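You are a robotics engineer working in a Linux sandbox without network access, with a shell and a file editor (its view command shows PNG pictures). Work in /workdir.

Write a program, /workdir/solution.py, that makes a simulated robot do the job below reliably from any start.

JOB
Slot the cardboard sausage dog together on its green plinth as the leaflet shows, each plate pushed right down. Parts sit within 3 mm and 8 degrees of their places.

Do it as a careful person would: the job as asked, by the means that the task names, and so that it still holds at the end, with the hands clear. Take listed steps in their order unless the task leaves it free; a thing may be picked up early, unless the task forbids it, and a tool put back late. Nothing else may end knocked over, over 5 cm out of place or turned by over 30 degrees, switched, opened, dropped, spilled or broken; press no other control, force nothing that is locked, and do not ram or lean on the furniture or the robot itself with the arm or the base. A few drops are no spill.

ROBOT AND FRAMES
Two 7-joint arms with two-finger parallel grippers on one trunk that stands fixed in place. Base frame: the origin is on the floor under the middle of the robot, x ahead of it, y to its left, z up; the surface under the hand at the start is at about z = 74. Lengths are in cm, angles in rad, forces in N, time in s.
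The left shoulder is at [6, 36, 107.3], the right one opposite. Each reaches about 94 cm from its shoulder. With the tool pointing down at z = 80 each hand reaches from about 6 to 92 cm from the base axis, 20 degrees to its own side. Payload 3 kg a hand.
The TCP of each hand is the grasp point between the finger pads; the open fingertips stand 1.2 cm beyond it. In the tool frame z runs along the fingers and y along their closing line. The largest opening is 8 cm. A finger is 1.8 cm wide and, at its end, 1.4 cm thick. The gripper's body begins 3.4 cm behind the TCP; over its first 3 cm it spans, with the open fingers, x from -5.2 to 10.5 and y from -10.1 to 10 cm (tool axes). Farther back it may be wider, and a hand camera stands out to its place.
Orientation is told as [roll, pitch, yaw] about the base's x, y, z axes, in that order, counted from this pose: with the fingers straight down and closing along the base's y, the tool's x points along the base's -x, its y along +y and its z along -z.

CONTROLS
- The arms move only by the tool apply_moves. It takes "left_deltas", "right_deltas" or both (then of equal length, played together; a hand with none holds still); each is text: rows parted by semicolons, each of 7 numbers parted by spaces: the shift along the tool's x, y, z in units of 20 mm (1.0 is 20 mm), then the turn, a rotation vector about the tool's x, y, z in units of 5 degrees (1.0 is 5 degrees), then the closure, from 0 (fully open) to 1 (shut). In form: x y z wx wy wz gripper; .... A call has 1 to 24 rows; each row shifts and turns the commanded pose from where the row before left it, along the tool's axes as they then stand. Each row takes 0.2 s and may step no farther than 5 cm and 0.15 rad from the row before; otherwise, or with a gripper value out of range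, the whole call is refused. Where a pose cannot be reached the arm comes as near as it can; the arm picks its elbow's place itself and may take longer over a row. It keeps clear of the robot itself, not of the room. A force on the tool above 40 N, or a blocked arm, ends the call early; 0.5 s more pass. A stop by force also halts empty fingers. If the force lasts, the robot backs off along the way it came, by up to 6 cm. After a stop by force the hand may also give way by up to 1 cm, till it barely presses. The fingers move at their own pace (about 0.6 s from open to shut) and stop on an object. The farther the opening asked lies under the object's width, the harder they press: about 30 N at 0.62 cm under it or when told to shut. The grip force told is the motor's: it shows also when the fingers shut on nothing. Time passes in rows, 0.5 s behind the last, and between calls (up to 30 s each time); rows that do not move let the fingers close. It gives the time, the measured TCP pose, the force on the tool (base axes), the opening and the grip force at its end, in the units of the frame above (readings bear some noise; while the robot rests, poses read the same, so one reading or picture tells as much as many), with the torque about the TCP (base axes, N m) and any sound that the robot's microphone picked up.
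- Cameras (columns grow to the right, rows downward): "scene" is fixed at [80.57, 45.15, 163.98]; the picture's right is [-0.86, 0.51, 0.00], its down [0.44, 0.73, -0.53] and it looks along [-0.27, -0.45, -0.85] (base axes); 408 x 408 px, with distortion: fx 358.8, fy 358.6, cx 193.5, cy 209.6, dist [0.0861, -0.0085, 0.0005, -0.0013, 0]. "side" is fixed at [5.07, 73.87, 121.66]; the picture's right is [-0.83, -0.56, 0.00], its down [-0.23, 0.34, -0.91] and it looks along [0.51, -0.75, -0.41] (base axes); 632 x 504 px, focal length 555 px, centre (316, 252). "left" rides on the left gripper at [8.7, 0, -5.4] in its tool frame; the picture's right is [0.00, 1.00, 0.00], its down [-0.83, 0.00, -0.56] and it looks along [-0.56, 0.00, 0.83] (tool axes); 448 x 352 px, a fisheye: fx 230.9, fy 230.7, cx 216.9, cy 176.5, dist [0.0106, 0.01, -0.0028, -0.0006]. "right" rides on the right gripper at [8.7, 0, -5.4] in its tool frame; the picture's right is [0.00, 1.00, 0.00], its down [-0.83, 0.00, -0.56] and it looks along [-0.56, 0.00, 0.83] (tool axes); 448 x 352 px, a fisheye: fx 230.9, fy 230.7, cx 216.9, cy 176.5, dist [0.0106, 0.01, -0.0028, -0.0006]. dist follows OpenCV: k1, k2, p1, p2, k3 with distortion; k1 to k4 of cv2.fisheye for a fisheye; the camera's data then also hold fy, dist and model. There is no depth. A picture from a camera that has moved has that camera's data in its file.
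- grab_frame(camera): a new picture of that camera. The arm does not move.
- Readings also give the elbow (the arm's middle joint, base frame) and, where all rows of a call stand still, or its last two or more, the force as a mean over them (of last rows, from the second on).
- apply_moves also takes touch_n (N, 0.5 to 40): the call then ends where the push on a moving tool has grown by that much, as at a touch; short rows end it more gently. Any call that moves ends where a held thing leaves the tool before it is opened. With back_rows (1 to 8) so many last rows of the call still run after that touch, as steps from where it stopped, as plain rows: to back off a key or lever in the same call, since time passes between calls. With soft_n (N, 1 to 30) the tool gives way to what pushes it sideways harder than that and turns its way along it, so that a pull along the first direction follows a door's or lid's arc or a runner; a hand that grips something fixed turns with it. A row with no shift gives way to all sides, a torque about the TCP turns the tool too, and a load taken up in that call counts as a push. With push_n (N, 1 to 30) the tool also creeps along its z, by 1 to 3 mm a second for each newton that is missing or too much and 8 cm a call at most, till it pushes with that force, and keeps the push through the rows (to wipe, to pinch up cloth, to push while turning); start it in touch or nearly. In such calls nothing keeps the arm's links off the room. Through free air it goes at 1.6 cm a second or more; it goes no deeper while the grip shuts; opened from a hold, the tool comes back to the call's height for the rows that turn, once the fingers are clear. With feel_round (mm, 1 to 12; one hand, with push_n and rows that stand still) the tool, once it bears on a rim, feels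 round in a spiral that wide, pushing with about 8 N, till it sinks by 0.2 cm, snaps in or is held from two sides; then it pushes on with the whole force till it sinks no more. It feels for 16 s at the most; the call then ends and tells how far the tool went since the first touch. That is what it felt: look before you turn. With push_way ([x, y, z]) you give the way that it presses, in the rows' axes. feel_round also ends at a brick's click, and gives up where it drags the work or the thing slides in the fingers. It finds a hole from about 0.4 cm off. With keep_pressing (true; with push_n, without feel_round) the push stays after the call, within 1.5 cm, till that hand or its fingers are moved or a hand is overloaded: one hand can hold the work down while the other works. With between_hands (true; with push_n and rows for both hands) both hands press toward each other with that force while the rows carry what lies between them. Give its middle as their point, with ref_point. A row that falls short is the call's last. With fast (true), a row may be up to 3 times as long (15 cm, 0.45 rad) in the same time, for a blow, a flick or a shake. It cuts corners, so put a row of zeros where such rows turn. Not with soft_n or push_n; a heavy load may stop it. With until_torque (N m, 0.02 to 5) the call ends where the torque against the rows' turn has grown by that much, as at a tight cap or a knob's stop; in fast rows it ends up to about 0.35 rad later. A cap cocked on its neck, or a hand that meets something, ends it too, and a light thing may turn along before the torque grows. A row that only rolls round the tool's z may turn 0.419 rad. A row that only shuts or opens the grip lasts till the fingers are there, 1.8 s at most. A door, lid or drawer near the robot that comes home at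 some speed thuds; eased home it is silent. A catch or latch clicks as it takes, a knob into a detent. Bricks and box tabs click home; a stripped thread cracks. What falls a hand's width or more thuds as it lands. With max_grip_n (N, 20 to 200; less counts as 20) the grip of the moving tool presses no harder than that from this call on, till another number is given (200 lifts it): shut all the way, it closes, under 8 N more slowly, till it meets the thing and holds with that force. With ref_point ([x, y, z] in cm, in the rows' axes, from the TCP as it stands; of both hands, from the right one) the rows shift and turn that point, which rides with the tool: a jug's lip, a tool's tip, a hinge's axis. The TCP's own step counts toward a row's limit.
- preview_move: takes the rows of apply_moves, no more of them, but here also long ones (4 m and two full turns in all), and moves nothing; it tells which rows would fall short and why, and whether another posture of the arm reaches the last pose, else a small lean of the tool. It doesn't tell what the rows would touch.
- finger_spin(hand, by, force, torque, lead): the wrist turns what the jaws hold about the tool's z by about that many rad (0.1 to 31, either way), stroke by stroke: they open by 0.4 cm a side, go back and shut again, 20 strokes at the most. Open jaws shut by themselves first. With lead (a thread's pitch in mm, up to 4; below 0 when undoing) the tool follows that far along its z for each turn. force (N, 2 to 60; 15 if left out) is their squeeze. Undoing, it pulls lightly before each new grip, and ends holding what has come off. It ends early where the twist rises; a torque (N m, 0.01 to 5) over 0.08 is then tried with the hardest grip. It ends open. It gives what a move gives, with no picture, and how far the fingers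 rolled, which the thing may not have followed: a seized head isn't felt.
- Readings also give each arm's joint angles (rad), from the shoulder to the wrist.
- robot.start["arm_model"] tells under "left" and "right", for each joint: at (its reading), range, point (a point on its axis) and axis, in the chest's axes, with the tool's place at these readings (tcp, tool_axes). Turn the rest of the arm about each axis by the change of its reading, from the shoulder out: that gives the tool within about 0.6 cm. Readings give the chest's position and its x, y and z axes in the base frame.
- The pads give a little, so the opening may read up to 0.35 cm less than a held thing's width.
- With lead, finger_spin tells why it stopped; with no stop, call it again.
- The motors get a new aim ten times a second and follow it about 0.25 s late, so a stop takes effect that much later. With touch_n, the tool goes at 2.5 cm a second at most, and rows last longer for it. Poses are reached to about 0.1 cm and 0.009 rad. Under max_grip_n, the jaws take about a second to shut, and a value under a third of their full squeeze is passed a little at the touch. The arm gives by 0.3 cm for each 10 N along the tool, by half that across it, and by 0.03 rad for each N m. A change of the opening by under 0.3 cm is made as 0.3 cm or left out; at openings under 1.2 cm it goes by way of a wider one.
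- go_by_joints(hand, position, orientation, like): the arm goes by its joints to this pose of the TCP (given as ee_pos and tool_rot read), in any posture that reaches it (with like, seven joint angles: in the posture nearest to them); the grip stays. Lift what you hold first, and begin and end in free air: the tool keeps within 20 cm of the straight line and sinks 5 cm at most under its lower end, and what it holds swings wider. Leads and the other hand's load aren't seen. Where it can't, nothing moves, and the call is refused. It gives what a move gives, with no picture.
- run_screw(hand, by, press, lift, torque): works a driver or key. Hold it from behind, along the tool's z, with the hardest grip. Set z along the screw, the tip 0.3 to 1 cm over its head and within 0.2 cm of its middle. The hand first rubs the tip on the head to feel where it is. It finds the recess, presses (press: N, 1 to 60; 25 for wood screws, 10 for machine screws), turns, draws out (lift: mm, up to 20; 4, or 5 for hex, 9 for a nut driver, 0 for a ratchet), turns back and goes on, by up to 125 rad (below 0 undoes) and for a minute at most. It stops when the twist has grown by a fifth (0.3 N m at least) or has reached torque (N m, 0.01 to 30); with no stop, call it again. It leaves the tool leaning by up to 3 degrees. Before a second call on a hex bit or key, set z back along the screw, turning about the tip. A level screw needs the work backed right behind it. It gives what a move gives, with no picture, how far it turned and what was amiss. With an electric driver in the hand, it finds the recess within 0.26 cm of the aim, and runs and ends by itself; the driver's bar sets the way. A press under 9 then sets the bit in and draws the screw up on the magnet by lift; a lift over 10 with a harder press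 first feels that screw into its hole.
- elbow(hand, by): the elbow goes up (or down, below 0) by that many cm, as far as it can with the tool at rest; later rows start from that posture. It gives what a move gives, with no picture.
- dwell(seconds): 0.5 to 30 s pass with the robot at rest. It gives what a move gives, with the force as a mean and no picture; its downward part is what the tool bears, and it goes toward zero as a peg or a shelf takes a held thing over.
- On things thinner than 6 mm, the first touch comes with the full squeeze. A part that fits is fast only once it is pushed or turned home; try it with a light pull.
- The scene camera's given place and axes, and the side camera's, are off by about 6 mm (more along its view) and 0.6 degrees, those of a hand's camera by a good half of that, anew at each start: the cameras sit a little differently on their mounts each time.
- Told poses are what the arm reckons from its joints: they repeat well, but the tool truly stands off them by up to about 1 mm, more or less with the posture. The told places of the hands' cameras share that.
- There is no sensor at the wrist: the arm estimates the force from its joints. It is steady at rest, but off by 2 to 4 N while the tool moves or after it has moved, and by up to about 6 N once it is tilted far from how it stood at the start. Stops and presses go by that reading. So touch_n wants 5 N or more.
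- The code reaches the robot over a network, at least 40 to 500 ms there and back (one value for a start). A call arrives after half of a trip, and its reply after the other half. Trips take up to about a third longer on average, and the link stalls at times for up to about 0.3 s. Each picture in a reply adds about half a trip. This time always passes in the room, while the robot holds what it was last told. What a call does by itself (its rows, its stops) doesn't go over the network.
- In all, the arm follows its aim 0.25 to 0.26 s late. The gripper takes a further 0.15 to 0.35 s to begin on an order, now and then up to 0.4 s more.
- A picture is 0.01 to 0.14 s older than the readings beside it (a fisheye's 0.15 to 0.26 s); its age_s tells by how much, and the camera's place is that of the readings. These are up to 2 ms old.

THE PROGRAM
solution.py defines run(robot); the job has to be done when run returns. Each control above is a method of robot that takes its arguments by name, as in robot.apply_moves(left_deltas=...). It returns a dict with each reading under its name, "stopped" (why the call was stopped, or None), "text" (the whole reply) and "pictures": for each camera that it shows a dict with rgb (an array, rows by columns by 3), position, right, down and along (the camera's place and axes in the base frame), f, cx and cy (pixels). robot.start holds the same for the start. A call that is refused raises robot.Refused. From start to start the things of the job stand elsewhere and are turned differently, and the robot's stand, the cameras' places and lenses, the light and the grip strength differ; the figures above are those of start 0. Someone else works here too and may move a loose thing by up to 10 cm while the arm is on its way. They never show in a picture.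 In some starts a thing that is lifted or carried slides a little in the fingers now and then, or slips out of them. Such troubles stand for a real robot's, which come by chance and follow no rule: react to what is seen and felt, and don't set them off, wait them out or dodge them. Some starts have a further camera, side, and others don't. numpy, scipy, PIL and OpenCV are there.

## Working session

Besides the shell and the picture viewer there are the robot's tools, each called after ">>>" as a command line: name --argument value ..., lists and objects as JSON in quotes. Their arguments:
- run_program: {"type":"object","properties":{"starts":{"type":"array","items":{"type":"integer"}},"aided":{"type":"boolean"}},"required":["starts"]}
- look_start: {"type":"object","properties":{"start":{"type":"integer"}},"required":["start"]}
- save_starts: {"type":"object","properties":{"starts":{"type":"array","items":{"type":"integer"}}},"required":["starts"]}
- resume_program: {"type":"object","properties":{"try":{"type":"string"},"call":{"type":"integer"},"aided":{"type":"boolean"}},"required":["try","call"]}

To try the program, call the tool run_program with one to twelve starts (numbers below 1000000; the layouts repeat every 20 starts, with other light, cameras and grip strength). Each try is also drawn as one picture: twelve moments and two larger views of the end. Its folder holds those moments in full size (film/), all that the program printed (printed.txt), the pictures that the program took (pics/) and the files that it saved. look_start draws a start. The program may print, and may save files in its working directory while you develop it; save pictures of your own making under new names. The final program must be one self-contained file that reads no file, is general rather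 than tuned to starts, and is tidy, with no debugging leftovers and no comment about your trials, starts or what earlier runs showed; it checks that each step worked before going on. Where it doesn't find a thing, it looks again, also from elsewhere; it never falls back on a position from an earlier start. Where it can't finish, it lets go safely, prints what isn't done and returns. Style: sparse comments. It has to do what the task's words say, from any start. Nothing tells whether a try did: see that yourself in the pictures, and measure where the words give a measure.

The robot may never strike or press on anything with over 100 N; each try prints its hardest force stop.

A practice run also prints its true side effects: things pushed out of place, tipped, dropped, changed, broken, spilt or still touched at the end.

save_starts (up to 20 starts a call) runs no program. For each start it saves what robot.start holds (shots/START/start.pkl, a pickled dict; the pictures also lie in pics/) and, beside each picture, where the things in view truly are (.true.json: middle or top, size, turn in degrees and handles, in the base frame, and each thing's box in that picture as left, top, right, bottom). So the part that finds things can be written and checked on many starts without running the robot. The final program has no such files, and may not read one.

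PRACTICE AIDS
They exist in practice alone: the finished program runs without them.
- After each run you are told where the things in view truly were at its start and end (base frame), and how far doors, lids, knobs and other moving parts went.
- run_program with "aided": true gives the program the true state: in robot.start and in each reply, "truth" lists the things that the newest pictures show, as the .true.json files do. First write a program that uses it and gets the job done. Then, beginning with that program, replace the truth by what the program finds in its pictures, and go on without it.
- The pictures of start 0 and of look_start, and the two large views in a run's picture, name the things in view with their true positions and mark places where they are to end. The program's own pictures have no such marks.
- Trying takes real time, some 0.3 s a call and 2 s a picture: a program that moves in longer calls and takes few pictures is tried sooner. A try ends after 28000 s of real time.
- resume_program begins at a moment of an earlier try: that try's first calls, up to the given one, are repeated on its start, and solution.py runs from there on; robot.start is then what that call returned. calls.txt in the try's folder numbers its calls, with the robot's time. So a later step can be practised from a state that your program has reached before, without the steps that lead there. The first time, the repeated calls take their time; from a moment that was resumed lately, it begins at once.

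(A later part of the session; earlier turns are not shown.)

```bash
cd /workdir; sed -n 1,480p src/e_job.py
```

```text
# ---------------------------------------------------------------- grips and seats

LEANS = (0, -0.22, 0.35, 0.55, 0.75)
TWISTS = (0, 0.35, -0.35, 0.7, -0.7)
ASIDES = (0, 0.6, -0.6, 1.3, -1.3, 2.0, -2.0, 2.6, -2.6)
FLIP = pose(turn=(0, np.pi, 0))
# how a plate is held: the fingers' offset from its middle, and how far they reach down over it
HOLDS = {LEG: (0, 3.0), BODY: (-1.2, 2.8), RED: (0, 2.15), YELLOW: (0, 1.85), BLUE: (0, 1.65), COLLAR: (1.4, 2.6),
         HEAD: (0, 2.2), MUZZLE: (1.35, 2.0), NOSE: (1.35, 1.4), EAR: (0, 1.7)}


def grip_of(shape, hold=None):
    """The tool's pose in the frame of the plate that it holds."""
    offset, depth = hold or HOLDS[shape]
    top = 4.2 if shape is BODY else shape.height
    grip = pose((offset, top - depth + TIP, 0), (np.pi / 2, 0, 0))
    return FLIP @ grip if shape is BODY else grip


def top_of(part, aside=0.0):
    """The tool's pose with its fingertips on a standing plate."""
    return levelled(part.T) @ pose((0, part.shape.height + TIP, aside), (np.pi / 2, 0, 0))


def on_tips(p, yaw, lean):
    """The tool's pose with its fingertips down at a point, leaning so that the camera rises."""
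    return raised(tool_down(p, yaw), 0.9 * abs(np.sin(lean))) @ pose(turn=(0, lean, 0)) @ pose(-TIP * UP)


def run_in(tool):
    """The poses, upright and then leaning, from which a hand comes in along its fingers."""
    start = tool @ pose(-(8 + 20 * (1 + tool[2, 2])) * UP)
    return tool_down(start[:3, 3] + 3 * UP, heading(tool)), start


def grips_on(part, angles=np.arange(24) * np.pi / 12, asides=ASIDES, leans=LEANS):
    """Ways to take a plate however it lies: (merit, kind, tool pose, opening).

    The kinds: by its 'faces', by its 'sides' so that the other hand can take it over, or by any other 'edges'.
    """
    shape, slope = part.shape, np.arccos(min(part.normal[2], 1))
    middle = carry(part.T, (-1.2, 2.1, 0)) if shape is BODY else part.centre
    frames = []
    if slope < 0.9:
        way = -part.laid()[:3, 0] if shape is BODY else part.laid()[:3, 1]
        lean = pose(middle, turn_onto(UP, part.normal) * (slope > 0.1))
        frames += [('edges' if a else 'sides', lean @ flat(0 * UP, np.arctan2(way[1], way[0]) + a), 0) for a in angles]
    for yaw in np.arctan2(part.normal[1], part.normal[0]) + np.array((0, np.pi)):
        if slope > 0.2:
            frames.append(('edges', flat(middle, yaw), 0))
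        if slope > 0.75:
            frames += [('faces', flat(middle, yaw + np.pi / 2), twist) for twist in TWISTS]
    points = carry(part.T, np.vstack([shape.face + z * UP for z in (-THICK / 2, THICK / 2)]))
    for (kind, frame, twist), aside, depth in product(frames, asides, (2.2, 1.3)):
        frame = frame @ flat((aside - 9.6 * (shape is BODY and kind == 'sides'), 0, 0), twist)
        kind = 'edges' if kind == 'sides' and abs(aside) > 0.7 else kind
        P = carry(inv(frame), points)
        halves = [P[abs(P[:, 0] - x) < 0.45] for x in (-0.45, 0.45)]
        if not all(map(len, halves)):
            continue
        Q = np.vstack(halves)
        tip, skew = Q[:, 2].max() - depth, 0
        if kind != 'faces':
            tip = max(Q[:, 2].min(), -0.9, Q[:, 2].max() - 4.2)
            skew = max(abs(end(halves[0][:, 1]) - end(halves[1][:, 1])) for end in (np.min, np.max))
            if depth < 2 or skew > 0.55 or np.ptp(P[abs(P[:, 0]) < 1.6, 1]) > 7.6:
                continue
        y = Q[Q[:, 2] >= tip, 1]
        for margin, lean in product((1.6, 0.9), leans):
            if np.ptp(y) + margin <= 8:
                tool = frame @ on_tips((0, (y.min() + y.max()) / 2, tip), 0, lean)
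                how = 'edges' if lean and kind == 'sides' else kind
                flaws = (how == 'edges') + 2 * skew + 2 * abs(twist) + 4 * (1 + tool[2, 2])
                yield 0.15 * (depth + margin - abs(aside)) - flaws, how, tool, np.ptp(y) + margin


class Seat:
    """A plate's place on its host, and the heights above it at which the plate meets something on the way down.

    It is caught at stops[0] if it is off along its width, at stops[1] if it is off through its thickness and at
    stops[2] if both. At release the fingers have to let go; they then press on it, aside from its middle.
    """

    def __init__(self, shape, host, place, stops, release=0.0, aside=0.0):
        self.shape, self.host, self.place = shape, host, place
        self.stops, self.release, self.aside = stops, release, aside
        self.free = max(min(stops) - 0.5, release + 0.2)

    def way_in(self, height):
        """The plate's poses on the way down from a height, relative to its place."""
        return pose((0, height, 0)), pose((0, self.release or -0.3, 0))

    def offsets(self, height):
        """What to try when the plate is caught at a height; nothing if it should not have met anything there."""
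        near = [abs(height - stop) < 0.35 for stop in self.stops]
        ways = [way for way, hit in zip(((1, 0, 0), (0, 0, 1)), near) if hit or near[2]]
        return [step * np.array(way) for size in (0.12, 0.24) for way in ways for step in (size, -size)]


class Socket(Seat):
    """A leg's slot in the plinth. It has no lead-in, so the leg goes in corner first and is then set straight."""

    def __init__(self, x):
        super().__init__(LEG, PLINTH, upright((x, 0, -1.0), -np.pi / 2), (1.0, 1.0, 1.6))
        self.free = 0.35

    def way_in(self, height):
        corner = ((-0.4, 1.3, 0.2), (-0.4, 0.55, 0.2), (0.03, 0.55, 0.2), (0.12, 0.55, 0), (0.08, -0.3, 0))
        return [pose((x, y, 0)) @ about((2.8, 0, 0), -tilt * UP) for x, y, tilt in corner]

    def offsets(self, height):
        return [np.array((0, 0, z)) for z in (0.12, -0.12, 0.24, -0.24) if height < 1.9]


def crossing(shape, host, slot, release, aside=0.0):
    x, end, mouth = host.slots[slot]
    depth = shape.slots[0][1]
    return Seat(shape, host, pose((x, end - depth, 0), (0, -np.pi / 2, 0)),
                (depth, mouth - end, depth + mouth - end), release, aside)


SEATS = [
    Socket(-9.6),
    Socket(9.6),
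    Seat(BODY, PLINTH, upright((0, 0, 2.8), 0), (2.0, 3.0, 5.0)),
    *(crossing(shape, BODY, 6 + k, 1.65 if k < 2 else 1.25)
      for k, shape in enumerate((RED, YELLOW, RED, YELLOW, BLUE, YELLOW, BLUE))),
    crossing(COLLAR, BODY, 3, 0.4, -1.1),
    crossing(HEAD, BODY, 2, 1.85),
    crossing(MUZZLE, BODY, 1, 0.4, 1.0),
    crossing(NOSE, BODY, 0, 0.35),
    crossing(EAR, HEAD, 1, 1.15),
    crossing(EAR, HEAD, 2, 1.15),
]
ATTEMPTS = 10
SPINE, LAST_RIB, OVERHANGING = SEATS[2], SEATS[9], SEATS[10:]


# ---------------------------------------------------------------- the job

class Job:
    def __init__(self, robot):
        self.arms = self.left, self.right = Arm(robot, 'left'), Arm(robot, 'right')
        self.floor = 74.3
        self.plinth = self.holder = self.mat = self.dog_place = None
        self.waiting, self.dog = [], {}
        self.racks, self.tried = [], []
        self.steadied = self.room_made = False

    @property
    def plates(self):
        return [*self.waiting, *self.dog.values()]

    @property
    def boards(self):
        return [p for p in (self.plinth, self.holder, *self.racks) if p]

    @property
    def middle(self):
        return self.mat[1, 3]

    @property
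    def missing(self):
        known = [p.shape for p in (*self.plates, self.left.load, self.right.load) if p]
        return {shape: n - known.count(shape) for shape, n in KIT.items() if n > known.count(shape)}

    def other(self, arm):
        return self.right if arm is self.left else self.left

    def host(self, seat):
        return next((p for p in (self.plinth, self.holder, *self.dog.values()) if p and p.shape is seat.host), None)

    def target(self, seat):
        return self.host(seat).T @ seat.place

    def obstacles(self, *but):
        """Points on the plates, the boards and the leaflet behind them."""
        leaflet = [carry(self.mat, grid([18.5 + 0.55 * z], np.arange(-23, 22), z)) for z in range(24)]
        return np.vstack([*leaflet, *(p.skin for p in (*self.plates, *self.boards) if p not in but)])

    def surroundings(self, part):
        """The obstacles and the table round a plate."""
        points, span = self.obstacles(part), np.arange(-13, 13.1, 1.3)
        near = points[np.linalg.norm((points - part.centre)[:, :2], axis=1) < (34 if part.shape is BODY else 24)]
        return np.vstack([near, grid(part.centre[0] + span, part.centre[1] + span, self.floor)])

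    def ground(self, P):
        """The height of the mat, or of a board on it, under each point."""
        z = np.full(len(P), self.floor)
        for board in self.boards:
            z[board.carries(P)] = board.p[2]
        return z

    def on_mat(self, p):
        x, y, _ = carry(inv(self.mat), p)
        return -14 < x < 15 and abs(y) < 36

    # ------------------------------------------------------------ getting about

    def height_between(self, arm, a, b):
        """The tool height at which the hand and its load, should that slide, pass over all between two places."""
        if not self.plates:
            return self.floor + 15
        P = np.vstack([p.hull for p in self.plates])
        way = (b - a)[:2]
        along = np.clip((P - a)[:, :2] @ way / (way @ way + 1e-9), 0, 1)
        distance = np.linalg.norm((P - a)[:, :2] - np.outer(along, way), axis=1)
        zones = [(12.5, -2.0), (max(arm.opening, 8 - 8 * arm.closure) / 2 + 3.5, TIP + 1.5)]
        if arm.load:
            Q = carry(arm.load.held, arm.load.shape.hull)
            zones.append((np.hypot(Q[:, 0], Q[:, 1]).max() + 1.5, Q[:, 2].max() + 3.2))
        return max(P[distance < radius, 2].max(initial=self.floor + 1.8) + above for radius, above in zones)

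    def travel(self, arm, goal, **options):
        here, there = arm.aim[:3, 3], goal[:3, 3]
        z = self.height_between(arm, here, there)
        corners = [raised(T, z - T[2, 3]) for T in (arm.aim, goal) if T[2, 3] < z - 0.05]
        if here[2] > z and there[2] < z - 0.05:
            corners = corners[-1:]
        arm.go(*corners, goal, **options)

    def view_from(self, arm, goal):
        if self.plates:
            goal = raised(goal, max(self.height_between(arm, goal[:3, 3], goal[:3, 3]) - goal[2, 3], 0))
        self.travel(arm, goal, rest=1)
        return arm.look()

    def unsteady(self):
        if self.steadied:
            self.steadied = False
            T = self.right.aim
            self.right.go(raised(T, 2), tool_down(T[:3, 3] + 4 * UP, heading(T)), stride=1)

    def park(self, arm):
        if arm is self.right:
            self.unsteady()
        spot = tool_down((50, arm.sign * 38 + 4, self.floor + 22), -arm.sign * 0.8)
        if np.linalg.norm(arm.p - spot[:3, 3]) > 1:
            self.travel(arm, spot)
            if not arm.load:
                arm.unwind()

    def side_of(self, p):
        """The arm on whose side of the table a place lies, or None for the middle."""
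        y = p[1] - self.middle
        return None if abs(y) < 15 else self.left if y > 0 else self.right

    def nearest(self, p):
        return min(self.arms, key=lambda arm: arm.stretch(tool_down(p, 0)))

    def make_way(self, arm, p=None):
        """Clears the other hand away; the steadying hand stays for work at a place that is far enough from it."""
        if arm is self.right:
            self.unsteady()
        if not self.steadied or p is None or self.side_of(p) is not self.left:
            self.park(self.other(arm))

    # ------------------------------------------------------------ looking round

    def overview(self, arm):
        """Views of one rack and of the holder."""
        x, y, top = self.plinth.p
        spots = ((x - 10, y + 29 * arm.sign), (x - 24, y + 29 * arm.sign), (44, y + 8 * arm.sign))
        return [self.view_from(arm, tool_down((px, py, top + 17), 0)) for px, py in spots]

    def views_round(self, arm, p):
        """Views of a place from several sides."""
        self.make_way(arm)
        if not arm.load:
            arm.go(raised(arm.aim, max(self.floor + 14 - arm.p[2], 0)))
            arm.closure = 1
        spots = [tool_down((p[0] + dx, p[1], self.floor + 16), yaw * arm.sign)
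                 for dx, yaw in ((-2, -1.5), (-7, -0.3), (-2, 1.2), (0, -2.7))]
        return [self.view_from(arm, arm.within_reach(T)) for T in spots]

    def locate(self, shape):
        """Finds the plinth or the holder, from farther and farther around."""
        for x, y, z in ((46, 28, 27.5), (56, 20, 27.5), (50, 16, 34)):
            views = [self.view_from(arm, tool_down((x, arm.sign * y + 4, self.floor + z), 0)) for arm in self.arms]
            board = find_board(views, shape, self.floor + shape.size[2], self.plates)
            if board:
                return board
        raise Trouble(f'the {shape.name} was not found')

    def survey(self):
        self.plinth = self.locate(PLINTH)
        views, tops = [], []
        for arm in self.arms:
            views += self.overview(arm)
            shots = views[-1:]
            x, y, top = self.plinth.p
            for yaw, z in ((-1.57, 17), (-0.8, 14), (0.8, 14)):
                shots.append(self.view_from(arm, arm.within_reach(tool_down((x, y, top + z), yaw * arm.sign), 65)))
            arm.closure = 1
            shots.append(self.view_from(arm, tool_down((x - 6, y, top + 7), 0)))
            arm.closure = 0.75
            seen = calibrate(shots, self.plinth)
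            note('cal', seen, arm.camera.mount, self.plinth.p)  # DBG
            tops.append(self.plinth.p[2])
            self.park(arm)
            if seen < 0.5:
                raise Trouble('the plinth is not where it was seen')
        self.floor = np.mean(tops) - PLINTH.size[2]
        self.take_stock(views)
        note(len(self.waiting), 'parts', [s.name for s in self.missing])  # DBG
        self.place_racks()

    def place_racks(self):
        """Tells from the plates in them where the racks stand, and the mat between them."""
        poses = [p.T for p in self.waiting if p.shape is not BODY]
        racks = [[T for T in poses if arm.sign * (T[1, 3] - self.plinth.p[1]) > 0] for arm in self.arms]
        if not all(racks):
            raise Trouble('the plates were not found')
        frame = flat((0, 0, self.floor), np.mean([yaw_of(T) for T in poses]) + np.pi / 2)
        for places in racks:
            P = carry(inv(frame), [T[:3, 3] for T in places])
            self.racks.append(Part(RACK, frame @ pose((*(P.min(0) + P.max(0))[:2] / 2, RACK.size[2]))))
        self.mat = shifted(frame, (self.racks[0].p + self.racks[1].p) * (0.5, 0.5, 0))

    def take_stock(self, views):
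        """Adds the plates that are still unaccounted for and that the views show standing in grooves."""
        missing = self.missing
        survey = Survey(views, self.floor + LEVELS, {s.colour for s in missing})
        for shape, count in missing.items():
            if shape is MUZZLE:  # it has nearly the colour of the rack
                places = vacant_places([p for p in self.waiting if p.shape is not BODY])
            else:
                yaws = np.radians(np.arange(-102, -77, 2 if shape is BODY else 6))
                places = coloured_places(survey, shape, yaws, count + 5)
            foot = self.floor + (0.6 if shape is BODY else 0.4)
            found = confirm(views, shape, places, foot, count, self.plates)
            self.waiting += found
            if found and shape is BODY:
                self.holder = Part(HOLDER, flat((*found[0].p[:2], self.floor + HOLDER.size[2]), yaw_of(found[0].T)))

    def measure(self, view, seat, load):
        """Refines the pose of a seat's host in a view from above it; tells whether it is there."""
        host, others = self.host(seat), [*self.plates, load]
        copy = Part(host.shape, host.T)
        others = [p for p in others if p and p is not host]
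        if isinstance(host.shape, Board):
            copy.T = flat((*host.p[:2], self.floor + host.shape.size[2]), yaw_of(host.T))
            seen = fit([view], [copy], (0.3, 0.3, 0.04, 0.001, 0.001, 0.03), others)
        elif host.shape is BODY:
            copy.T = upright((*host.p[:2], self.floor + 4.2), yaw_of(host.T))
            seen = fit([view], [copy], (0.3, 0.04, 0.3, 0.004, 0.03, 0.002), others)
        else:
            seen = fit([view], [copy], (0.03, 0.02, 0.03, 0.01, 0.06, 0.015), others, frame=host.T @ pose((0, 2.2, 0)))
        note('  measure', host.shape.name, round(seen, 2), (inv(host.T) @ copy.T)[:3, 3], turn_of(inv(host.T) @ copy.T) * 57.3)  # DBG
        if seen > 0.35:
            self.relocate(host, copy.T)
        return seen > 0.35

    def riders(self, board):
        """The plates that stand in a board and move with it."""
        standing = [p for p in self.waiting if not p.stray and board.carries(p.p)]
        return [*self.dog.values(), *standing] if board is self.plinth else standing

    def relocate(self, thing, T):
        change, base = T @ inv(thing.T), self.plinth if thing.shape is BODY else thing
        for part in [base, *self.riders(base)] if base in self.boards else [thing]:
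            part.T = change @ part.T

    def follow(self, views, board):
        """Follows a board, and the plates in it, to where it is now."""
        group = [board, *self.riders(board)[:3]]
        others = [p for p in self.plates if p not in group]

        def aligned(T):
            return flat((*T[:2, 3], board.p[2]), yaw_of(board.T) + wrap(2 * (yaw_of(T) - yaw_of(board.T))) / 2)

        def fitted(T, reaches):
            copies = [Part(p.shape, T @ inv(board.T) @ p.T, p.sunk) for p in group]
            seen = fit(views, copies, (0.6, 0.6, 0.01, 0.001, 0.001, 0.05), others, reaches)
            return seen - 0.01 * len(reaches), copies[0].T

        options = [fitted(board.T, (3, 2, 1.5)), fitted(board.T, (14, 10, 6, 3, 2, 1.5))]
        if max(seen for seen, _ in options) < 0.55:
            found = find_board(views, board.shape, board.p[2], ())
            if found and np.linalg.norm(found.p - board.p) < 15:
                options.append(fitted(aligned(found.T), (5, 3, 2, 1.5)))
        seen, T = max(options, key=lambda option: option[0])
        note('   follow', board.shape.name, np.array([o[0] for o in options]), (inv(board.T) @ T)[:3, 3], turn_of(inv(board.T) @ T) * 57.3)  # DBG
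        if seen > 0.35:
            self.relocate(board, aligned(T))
        elif board not in self.racks:
            self.relocate(board, aligned(self.locate(board.shape).T))

    def absent(self, views, part):
        """Whether the views should show a thing where it is believed to be, and do not."""
        copy, others = Part(part.shape, part.T, part.sunk), [p for p in self.plates if p is not part]
        if shown(views, part, others) < 60:
            return False
        seen = fit(views, [copy], (0.2, 0.2, 0.2, 0.02, 0.02, 0.02), others, (4, 2, 1.5))
        note('   present?', part.shape.name, seen) if seen < 0.55 else 0  # DBG
        return seen < 0.35

    def review(self, views, place):
        """Forgets the plates that have gone, and finds the missing ones that the views show."""
        self.waiting = [p for p in self.waiting if not self.absent(views, p)]
        for seat in SEATS[2::-1]:
            if seat in self.dog and len(self.dog) <= 3 and self.absent(views, self.dog[seat]):
                del self.dog[seat]
        if sum(self.missing.values()) > 2:
            self.take_stock(views)
        if MUZZLE in self.missing:
            places = places_along(self.racks, place)
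            self.waiting += confirm(views, MUZZLE, places, self.floor + 0.4, 1, self.plates, 0.7)
        for shape, count in self.missing.items():
            for _ in range(count):
                seats = [s for s in SEATS if s.shape is shape and s not in self.dog and self.host(s)]
                part = find_stray(views, shape, self.mat, self.plates, [self.target(s) for s in seats[:1]])
                if not part:
                    break
                note('found', shape.name, part.centre, part.T[:3, 1], part.T[:3, 2])  # DBG
                truth(None, part)  # DBG
                seat = next((s for s in seats if self.sits(part, s)), None)
                if seat:
                    part.T, self.dog[seat] = self.target(seat), part
                else:
                    self.waiting.append(part)

    def look_again(self, place):
        """Looks at a place where something went wrong, and all over if that leaves a plate missing."""
        if place is not None:
            views = self.views_round(self.nearest(place), place)
            for board in self.boards:
                if shown(views, board, self.plates) > 60:
                    self.follow(views, board)
            self.review(views, place)
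        for arm, (ahead, out) in product(self.arms, ((0, 8), (-14, 10), (0, 28), (-14, 28))):
            if self.missing:
                spot = self.plinth.p + (ahead, arm.sign * out, 0)
                self.review(self.views_round(arm, spot), spot)

    def sits(self, part, seat):
        error = inv(self.target(seat)) @ part.T
        if part.shape is not BODY and error[0, 0] < 0:
            error = error @ FLIP
        shifts = carry(error, part.shape.hull) - part.shape.hull
        return np.linalg.norm(shifts, axis=1).max() < 0.6 and abs(shifts[:, 1].mean()) < 0.3

    def check(self, views, seat):
        """Tells whether the views show a plate in its seat."""
        part = self.dog[seat]
        copy, others = Part(part.shape, self.target(seat)), [p for p in self.plates if p is not part]
        seen = fit(views, [copy], (0.15, 0.3, 0.15, 0.03, 0.05, 0.03), others, (4, 2, 1.5), copy.T @ pose((0, 3, 0)))
        error = inv(self.target(seat)) @ copy.T  # DBG
        note('  check', part.shape.name, seen, carry(error, (0, 3, 0)) - (0, 3, 0), turn_of(error) * 57.3)  # DBG
        return seen > 0.45 and self.sits(copy, seat)

    def views_of(self, arm, tool):
        """Two views, one from either side, of what lies under a tool pose."""
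        ahead = max(heading(tool) + np.pi / 2, heading(tool) - np.pi / 2, key=lambda a: np.cos(a + 0.4 * arm.sign))
        p = carry(flat((*tool[:2, 3], self.floor + 11.7), ahead), (-3, 0, 0))
        return [self.view_from(arm, arm.within_reach(tool_down(p, ahead + arm.sign * yaw))) for yaw in (0.6, -0.6)]

    # ------------------------------------------------------------ handling

    def draw_out(self, arm, part, *way):
        """Lifts a plate; rocking it keeps it from wedging in a groove and lifting the rack."""
        self.waiting.remove(part)
        arm.load, part.sunk = part, 0
        arm.go(*way, stride=0.6)
        start, swing = arm.aim, 0.005 if part.shape is BODY else 0.018
        arm.go(*(raised(turned(start, swing * (-1) ** k), 0.18 * k) for k in range(7) for _ in range(3)),
               raised(start, 1.5), raised(start, 2.2), raised(start, 3))

    def take(self, arm, part):
        """Takes a plate that stands upright."""
        shape = part.shape
        self.make_way(arm, part.p)
        grip = grip_of(shape)
        if shape is not BODY and np.cos(heading(part.T @ grip) + 0.9 * arm.sign) < 0:
            part.T = part.T @ FLIP
        arm.closure = 0.75
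        views = self.views_of(arm, part.T @ grip)
        before = part.T  # DBG
```

```bash
cd /workdir; sed -n 481,800p src/e_job.py
```

```text
        seen = fit(views, [part], (0.3, 0.1, 0.3, 0.015, 0.04, 0.003), self.plates, frame=part.T @ pose((0, 0.5, 0)))
        note('take', arm.side, shape.name, round(seen, 2), (inv(before) @ part.T)[:3, 3], turn_of(inv(before) @ part.T) * 57.3)  # DBG
        truth(arm, part)  # DBG
        if seen < 0.55:
            self.waiting.remove(part)
            raise Trouble(f'the {shape.name} is not where it stood', part.p)
        goal = levelled(part.T) @ grip
        arm.go(raised(goal, arm.aim[2, 3] - goal[2, 3]))
        arm.go(raised(goal, 3), goal, stride=1.5)
        arm.settle(goal)
        arm.shut_on(part, 0.25, 0.6, max_grip_n=200)
        part.held = inv(grip)
        part.held[[0, 2], 3] = (inv(arm.T) @ levelled(part.T))[[0, 2], 3]
        self.draw_out(arm, part)

    def sink(self, arm, seat, target, start):
        """Lowers the held plate from a height above its seat; gives the height at which it ends."""
        held = arm.load.held
        first, *rest = (target @ T @ inv(held) for T in seat.way_in(start))
        if arm.move(first, stride=0.5, touch_n=8):
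            arm.settle(first, held[:3, 3])
            gap(arm, self.host(seat), seat)  # DBG
            arm.move(*rest, stride=0.4, touch_n=7)
        note('    sink', round((arm.T @ held - target)[2, 3], 2), 'of', seat.release, seat.stops, arm.force)  # DBG
        return (arm.T @ held - target)[2, 3]

    def insert(self, arm, seat):
        """Lowers the held plate into its seat; where it is caught, it is lifted a little and tried beside that."""
        part, entry = arm.load, seat.stops[2]
        if seat in OVERHANGING:
            self.steady()
        self.travel(arm, raised(self.target(seat) @ inv(part.held), entry + 3), rest=1)
        if not self.measure(arm.look(), seat, part):
            raise Trouble(f'the {seat.host.name} is not where it stood', self.target(seat)[:3, 3])
        target = levelled(self.target(seat))
        height = self.sink(arm, seat, target, entry + 0.3)
        tries = seat.offsets(height)
        while height > seat.free and tries:
            trial = target @ pose(tries.pop(0))
            arm.go(raised(arm.aim, arm.p[2] - arm.aim[2, 3] + 0.4), stride=0.5)
            reached = self.sink(arm, seat, trial, height + 0.4)
            if reached < max(height - 0.4, seat.free):
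                target, height, tries = trial, reached, seat.offsets(reached)
        if height > seat.free:
            arm.go(raised(arm.aim, max(entry + 2 - height, 1)), stride=0.5)
            raise Trouble(f'the {part.shape.name} does not go into its slot')

    def let_go(self, arm, T, resting=True):
        part = arm.load
        if resting:
            arm.go(raised(arm.aim, arm.p[2] - arm.aim[2, 3]))
        arm.set_opening(0.95)
        part.T, part.stray = T, False
        arm.go(arm.aim @ pose(-(HOLDS[part.shape][1] + 0.8) * UP), stride=0.7)
        return part

    def press(self, arm, top):
        """Bears down with the shut fingers where they should meet a plate; gives how far above that they stay."""
        arm.closure = 1
        arm.go(raised(top, 1.2), rest=2)
        arm.move(*(raised(top, z) for z in (0.5, 0.2, -0.1, -0.4)), stride=0.5, touch_n=12)
        note('  press', round(arm.p[2] - top[2, 3], 2), arm.force)  # DBG
        return arm.p[2] - top[2, 3]

    def push_down(self, arm, seat):
        """Pushes a plate right down; tells whether it ends at the height of its seat."""
        height = self.press(arm, top_of(self.dog[seat], seat.aside))
        arm.go(raised(arm.aim, 2), stride=1)
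        truth(arm, self.dog[seat], '  final')  # DBG
        return abs(height) < 0.25

    def steady(self):
        """The right hand bears on the last rib, so that work on the overhanging head does not tip the dog."""
        if self.steadied:
            return
        self.park(self.left)
        top = turned(top_of(self.dog[LAST_RIB]), 0.87)
        self.right.closure = 1
        self.travel(self.right, raised(top, 3.5))
        self.steadied = True
        if abs(self.press(self.right, top @ pose((0, 0, TIP), (0, -0.38, 0)) @ pose((-0.9, 0, -TIP)))) > 0.35:
            raise Trouble('the dog is not where it stood', self.plinth.p)

    def gap_to_racks(self, T):
        """How far the dog on a plinth at T stays from the middle of any plate that has to be taken beside it."""
        spine = carry(T, grid(np.linspace(-21.7, 15.4, 40), [0]))
        gaps = [9]
        for part in self.waiting:
            if part.shape not in (LEG, BODY):
                Q = carry(inv(part.T), spine)
                gaps += list(Q[abs(Q[:, 2]) < 11.5, 0] * np.sign(carry(inv(part.T), T[:3, 3])[0]))
        return min(gaps)

    def make_room(self, arm, seat):
        """Slides the plinth by the leg in it, by little, if the dog would stand in the way of the hands."""
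        def cost(T, shift, yaw):
            strain = max(a.stretch(T @ s.place @ grip_of(s.shape)) for a, s in zip(self.arms, SEATS))
            return 20 * max(5.7 - self.gap_to_racks(T), 0) + 20 * max(strain - 67, 0) + abs(shift) + 20 * abs(yaw)

        before = self.plinth.T
        if self.room_made or self.gap_to_racks(before) > 5.4:
            return
        self.room_made = True
        options = [(turned(shifted(before, (0, shift, 0)), yaw), shift, yaw)
                   for shift, yaw in product(np.arange(-4.25, 4.3, 0.25), np.radians(np.arange(-24, 25, 4)))]
        best, shift, yaw = min(options, key=lambda option: cost(*option))
        note('room', round(self.gap_to_racks(before), 2), shift, np.degrees(yaw), round(self.gap_to_racks(best), 2))  # DBG
        start = raised(arm.aim, arm.p[2] - arm.aim[2, 3] + 0.15)
        end = best @ inv(before) @ start
        self.plinth.T = best
        arm.go(start, *slid(start, (end - start)[:3, 3], yaw), stride=0.6)
        arm.go(*(raised(turned(end, 0.018 * (-1) ** k), 0.2 * k) for k in range(5) for _ in range(3)),
               raised(end, 1.5), raised(end, 3))
        self.insert(arm, seat)

    # ------------------------------------------------------------ plates that have slid or fallen

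    def touch_down(self, arm, T):
        """Lowers the held plate onto a flat top, and learns from that how far it hangs down."""
        part = arm.load
        goal = T @ inv(part.held)
        self.travel(arm, raised(goal, 3.2))
        if arm.move(raised(goal, -1.5), stride=0.4, touch_n=6):
            raise Trouble(f'the {part.shape.name} met nothing to stand on', T[:3, 3])
        note('  touch', arm.p[2] - goal[2, 3])  # DBG
        part.held = part.held @ pose((0, goal[2, 3] - arm.p[2] + 0.07, 0))

    def shelve(self, arm):
        """Stands the held plate where either hand can take it afresh: a leg on the plinth, the rest in the holder."""
        part = arm.load
        self.make_way(arm)
        if part.shape is not BODY and part.held[0, 0] < 0:
            part.held = part.held @ FLIP
        yaw = 0 if arm is self.right or part.shape is BODY else np.pi
        if part.shape is LEG:
            T = levelled(self.plinth.T @ upright((0, 0, 0), -np.pi / 2))
            self.touch_down(arm, T)
        else:
            def room(seat):
                T = self.target(seat)
                tool = T @ grip_of(seat.shape)
                near = min(np.linalg.norm((p.hull - T[:3, 3])[:, :2], axis=1).min() for p in self.plates)
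                tight = max(0.3 - clearance(tool, 2, self.obstacles(self.holder)), 0)
                return min(near, 12) - max(max(a.stretch(tool) for a in self.arms) - 64, 0) - 10 * tight

            self.holder = self.holder or self.locate(HOLDER)
            seat = max((Seat(part.shape, HOLDER, upright((x, 0, -1.15), yaw), (1.15,) * 3)
                        for x in ((0,) if part.shape is BODY else (-4, 0, 4))), key=room)
            if part.stray:
                self.touch_down(arm, self.target(seat) @ pose((0, 1.15, 0.9)))
            self.insert(arm, seat)
            T, part.sunk = self.target(seat), 1.3
        self.waiting.append(self.let_go(arm, T))

    def novelty(self, tool, load=None):
        """Zero for a new way of getting at a place, and less for each time that it was tried before."""
        changes = [inv(T) @ tool for T, loaded in self.tried if loaded == bool(load)]
        return -1.5 * sum(np.linalg.norm(d[:3, 3]) < 1 and np.linalg.norm(turn_of(d)) < 0.2 for d in changes)

    def ways_out(self, part, points):
        """The level shifts after which nothing is in the way of lifting a plate, the best first."""
        plate, tall = cKDTree(carry(part.T, part.shape.face[::2])), points[points[:, 2] > self.floor + 1.9]

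        def free(P, shifts):
            met = [np.sum(plate.query(P - d, distance_upper_bound=0.4)[0] < 0.4) for d in (0.4 * UP, *shifts)]
            return max(met) <= 1.3 * met[0] + 1

        def cost(shift):
            return 0.3 * np.linalg.norm(shift) - min(around.query((part.hull + shift)[:, :2])[0].min(), 2)

        around = cKDTree(tall[:, :2])
        sunk = part.normal[2] < 0.5 and np.any(part.hull[:, 2] < self.ground(part.hull) - 0.5)
        shifts = [0 * UP] + [flat(0 * UP, k * np.pi / 6)[:3, 0] * r for r in (1.5, 3, 5, 7) for k in range(12)]
        return [s for s in sorted(shifts[:1 if sunk else None], key=cost)
                if free(points, np.linspace(0, s, 12) + 0.4 * UP) and free(tall, s + np.linspace(UP, 12 * UP, 23))]

    def best_grip(self, part):
        """The arm, the kind of grip, its pose and opening and the way out that suit a stray plate best; or None."""
        points, options = self.surroundings(part), []
        ways = self.ways_out(part, points)
        for merit, kind, tool, opening in grips_on(part):
            if (room := clearance(tool, opening, points)) > 0.15:
                merit += min(room, 0.6) + self.novelty(tool)
                options += [(merit - 0.2 * arm.strain(tool) - 0.01 * arm.stretch(tool) - 0.05 * abs(arm.twist(tool)),
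                             arm, kind, tool, opening) for arm in self.arms if arm.strain(tool) < 7]
        note('   options', len(options), 'ways', len(ways))  # DBG
        for _, arm, kind, tool, opening in sorted(options, key=lambda option: -option[0])[:80]:
            for shift in ways:
                path = [*run_in(tool), tool, *slid(raised(tool, 0.4), shift, 0, 3),
                        *(shifted(tool, shift + z * UP) for z in (2, 4, 6, 9, 12))]
                if all(clearance(T, opening, points) > 0.1 for T in path):
                    self.make_way(arm)
                    if arm.can_reach(*path):
                        return arm, kind, tool, opening, shift
                    break
        return None

    def approach(self, arm, tool, short):
        """Comes in along the fingers of a hand that may lean, and stays short of the pose."""
        self.tried.append((tool, bool(arm.load)))
        above, start = run_in(tool)
        self.travel(arm, above)
        arm.go(start, tool @ pose(-short * UP), stride=1.5, rest=1)

    def back_out(self, arm):
        arm.go(*run_in(arm.aim)[::-1], stride=1.5)

    def stand_up(self, arm, part):
        """Grips a leaning plate by its faces; it is first righted about its foot, which may be caught in a groove."""
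        foot, jaw = part.hull[part.hull[:, 2].argmin()], arm.T[:3, 1]
        over_foot = shifted(arm.aim, jaw * ((foot - arm.p) @ jaw))
        if part.normal[2] > 0.15 and clearance(over_foot, arm.opening, self.surroundings(part)) > 0.1:
            note('  righting', (foot - arm.p) @ jaw)  # DBG
            arm.move(over_foot, stride=0.4, touch_n=8)
        arm.shut_on(part, 0.25, 0.6, max_grip_n=200)
        part.T = about(arm.p, turn_onto(part.normal, jaw * np.sign(part.normal @ jaw))) @ part.T
        part.T = shifted(part.T, jaw * ((arm.p - part.p) @ jaw) + (foot[2] - part.hull[:, 2].min()) * UP)

    def pick_up(self, part, arm, kind, tool, opening, shift):
        """Takes a stray plate as it lies."""
        note('  grip', arm.side, part.shape.name, kind, tool[:3, 3], tool[:3, 2], heading(tool), opening, shift)  # DBG
        arm.closure = 1 - opening / 8
        self.approach(arm, tool, TIP + 1 - carry(inv(tool), part.hull)[:, 2].min())
        arm.settle(arm.aim)
        if not arm.move(tool @ pose((0 if kind == 'faces' else 0.25) * UP), stride=0.3, touch_n=6):
            arm.go(arm.aim @ pose(-0.06 * UP))
        note('  down', (inv(tool) @ arm.T)[2, 3], arm.stop)  # DBG
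        if (inv(tool) @ arm.T)[2, 3] < -0.55:
            self.back_out(arm)
            raise Trouble(f'the fingers do not get down beside the {part.shape.name}', part.centre)
        if kind == 'faces':
            self.stand_up(arm, part)
        else:
            arm.shut_on(part, opening - 3, opening - 0.3, max_grip_n=20)
        note('  shut', arm.opening)  # DBG
        part.held = inv(arm.T) @ part.T
        self.draw_out(arm, part, *(shifted(arm.aim, 0.4 * UP + k * shift) for k in (0, 1) if shift.any()))
        arm.go(raised(arm.aim, 8), raised(tool_down(arm.p, heading(arm.T)), 11), stride=2)

    def shifts_of(self, part, points):
        """Ways in which a plate can slide, those that end where there is room to grip it first."""
        low, high = part.hull[:, 2].min(), part.hull[:, 2].max()
        shadow = cKDTree(carry(part.T, part.shape.face[::3])[:, :2])
        things = np.vstack([points[(points[:, 2] > self.floor + 0.5) & (points[:, 2] < high - 0.15)],
                            *(board.skin for board in self.boards)])
        grips = list(grips_on(Part(part.shape, part.laid()), np.arange(12) * np.pi / 6, (0,), LEANS[:2]))

        def met(shift):
            return things[shadow.query((things - shift)[:, :2], distance_upper_bound=0.5)[0] < 0.5, 2]

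        options, at_first = [], np.sum(met(0) > low + 0.3)
        for length, angle in product((1.5, 3, 5, 7, 10), np.arange(24) * np.pi / 12):
            shift = flat((0, 0, 0), angle)[:3, 0] * length
            blocked = any(np.sum(met(k * shift) > low + 0.3) > at_first * (k < 1) for k in (0.15, 0.3, 0.5, 0.75, 1))
            if self.on_mat(part.centre + shift) and not blocked:
                there = shift + (met(shift).max(initial=self.floor) + THICK / 2 - part.centre[2]) * UP
                rooms = [(merit, clearance(shifted(tool, there), width, points)) for merit, _, tool, width in grips]
                gains = [merit + min(room, 1.5) - 0.06 * length for merit, room in rooms if room > 0.2]
                options.append((max(gains, default=0.06 * length - 3), shift))
        return [shift for _, shift in sorted(options, key=lambda option: -option[0])]

    def pushes_on(self, part):
        """Ways to push a plate along by its edge: the shift, and the poses of the shut fingers."""
        points, face = self.surroundings(part), carry(part.T, part.shape.face)
        for aside, shift in product((0, 2, -2), self.shifts_of(part, points)):
            frame = flat(part.centre * (1, 1, 0), np.arctan2(shift[1], shift[0])) @ pose((0, aside, 0))
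            Q, P, length = carry(inv(frame), face), carry(inv(frame), points), np.linalg.norm(shift)
            if not np.any(abs(Q[:, 1]) < 0.3):
                continue
            Q = Q[abs(Q[:, 1]) < 1.6]
            back, _, height = Q[Q[:, 0].argmin()]
            below = (abs(P[:, 1]) < 2) & (P[:, 0] > back - 4) & (P[:, 0] < back + length) & (P[:, 2] < height)
            tip = (back - 2.1, 0, P[below, 2].max(initial=self.floor) + 0.1)
            for lean, k in product(LEANS, (0, 6, 3, 9, 1, 5, 7, 11, 2, 4, 8, 10)):
                start = frame @ on_tips(tip, k * np.pi / 6, lean)
                path = [shifted(start, t * shift) for t in np.linspace(0, 1 + 1 / length, 6)]
                if (all(clearance(T, 0, points) > 0.2 for T in (*path, *run_in(start), *run_in(path[-1])))
                        and clearance(start, 0, part.skin) > 0.1 and not self.novelty(start)):
                    yield shift, path

    def nudge(self, part):
        """Pushes a plate that cannot be gripped to a better place; tells whether there was a way."""
        for shift, path in self.pushes_on(part):
            start = path[0]
            arm = min(self.arms, key=lambda a: max(a.strain(T) for T in path) + 0.01 * a.stretch(start))
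            if arm.strain(start) < 7:
                self.make_way(arm)
                if arm.can_reach(*run_in(start), *path):
                    break
        else:
            return False
        note('nudge', arm.side, part.shape.name, part.centre, shift, start[:3, 3], start[:3, 2], heading(start))  # DBG
        arm.closure = 1
        self.approach(arm, start, 1.5)
        self.waiting.remove(part)
        touched = not arm.move(start @ pose(0.3 * UP), stride=0.3, touch_n=6)
        rise = arm.p[2] - start[2, 3] + 0.1 if touched else 0
        arm.go(raised(start, rise))
        arm.move(raised(path[-1], rise), stride=0.45, touch_n=8)
        note('  nudged', touched, rise, arm.p - path[-1][:3, 3], arm.stop, arm.force)  # DBG
        self.back_out(arm)
        self.look_again(part.centre + shift)
        return True

    def slide_dog(self, T, lag=0.06):
        """Slides the dog by its tail to put the plinth at T; the pads give, so it lags behind the hand's turn."""
        body, plinth = self.dog[SPINE], self.plinth
        arm = self.nearest(carry(body.T, (14, 0, 0)))
        grips = [levelled(body.T) @ pose((14, 3.4 + TIP, 0), (np.pi / 2, 0, 0)) @ flat(0 * UP, a) for a in (0, np.pi)]
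        grip = min(grips, key=lambda G: abs(arm.twist(G)))
        self.make_way(arm)
        arm.closure = 0.7
        self.approach(arm, grip, 0)
        arm.settle(grip)
        arm.shut_on(body, 0.25, 0.6, max_grip_n=200)
        way = slid(plinth.T, T[:3, 3] - plinth.p, wrap(yaw_of(T) - yaw_of(plinth.T)), 16)
        lead = -lag * np.clip(carry(inv(plinth.T) @ T, (-9.6, 0, 0))[1], -1, 1)
        arm.go(*(raised(turned(X @ inv(plinth.T) @ grip, lead), 0.12) for X in way), stride=0.8, rest=2)
        note('  slid', arm.force, arm.opening)  # DBG
        self.relocate(plinth, T)
```

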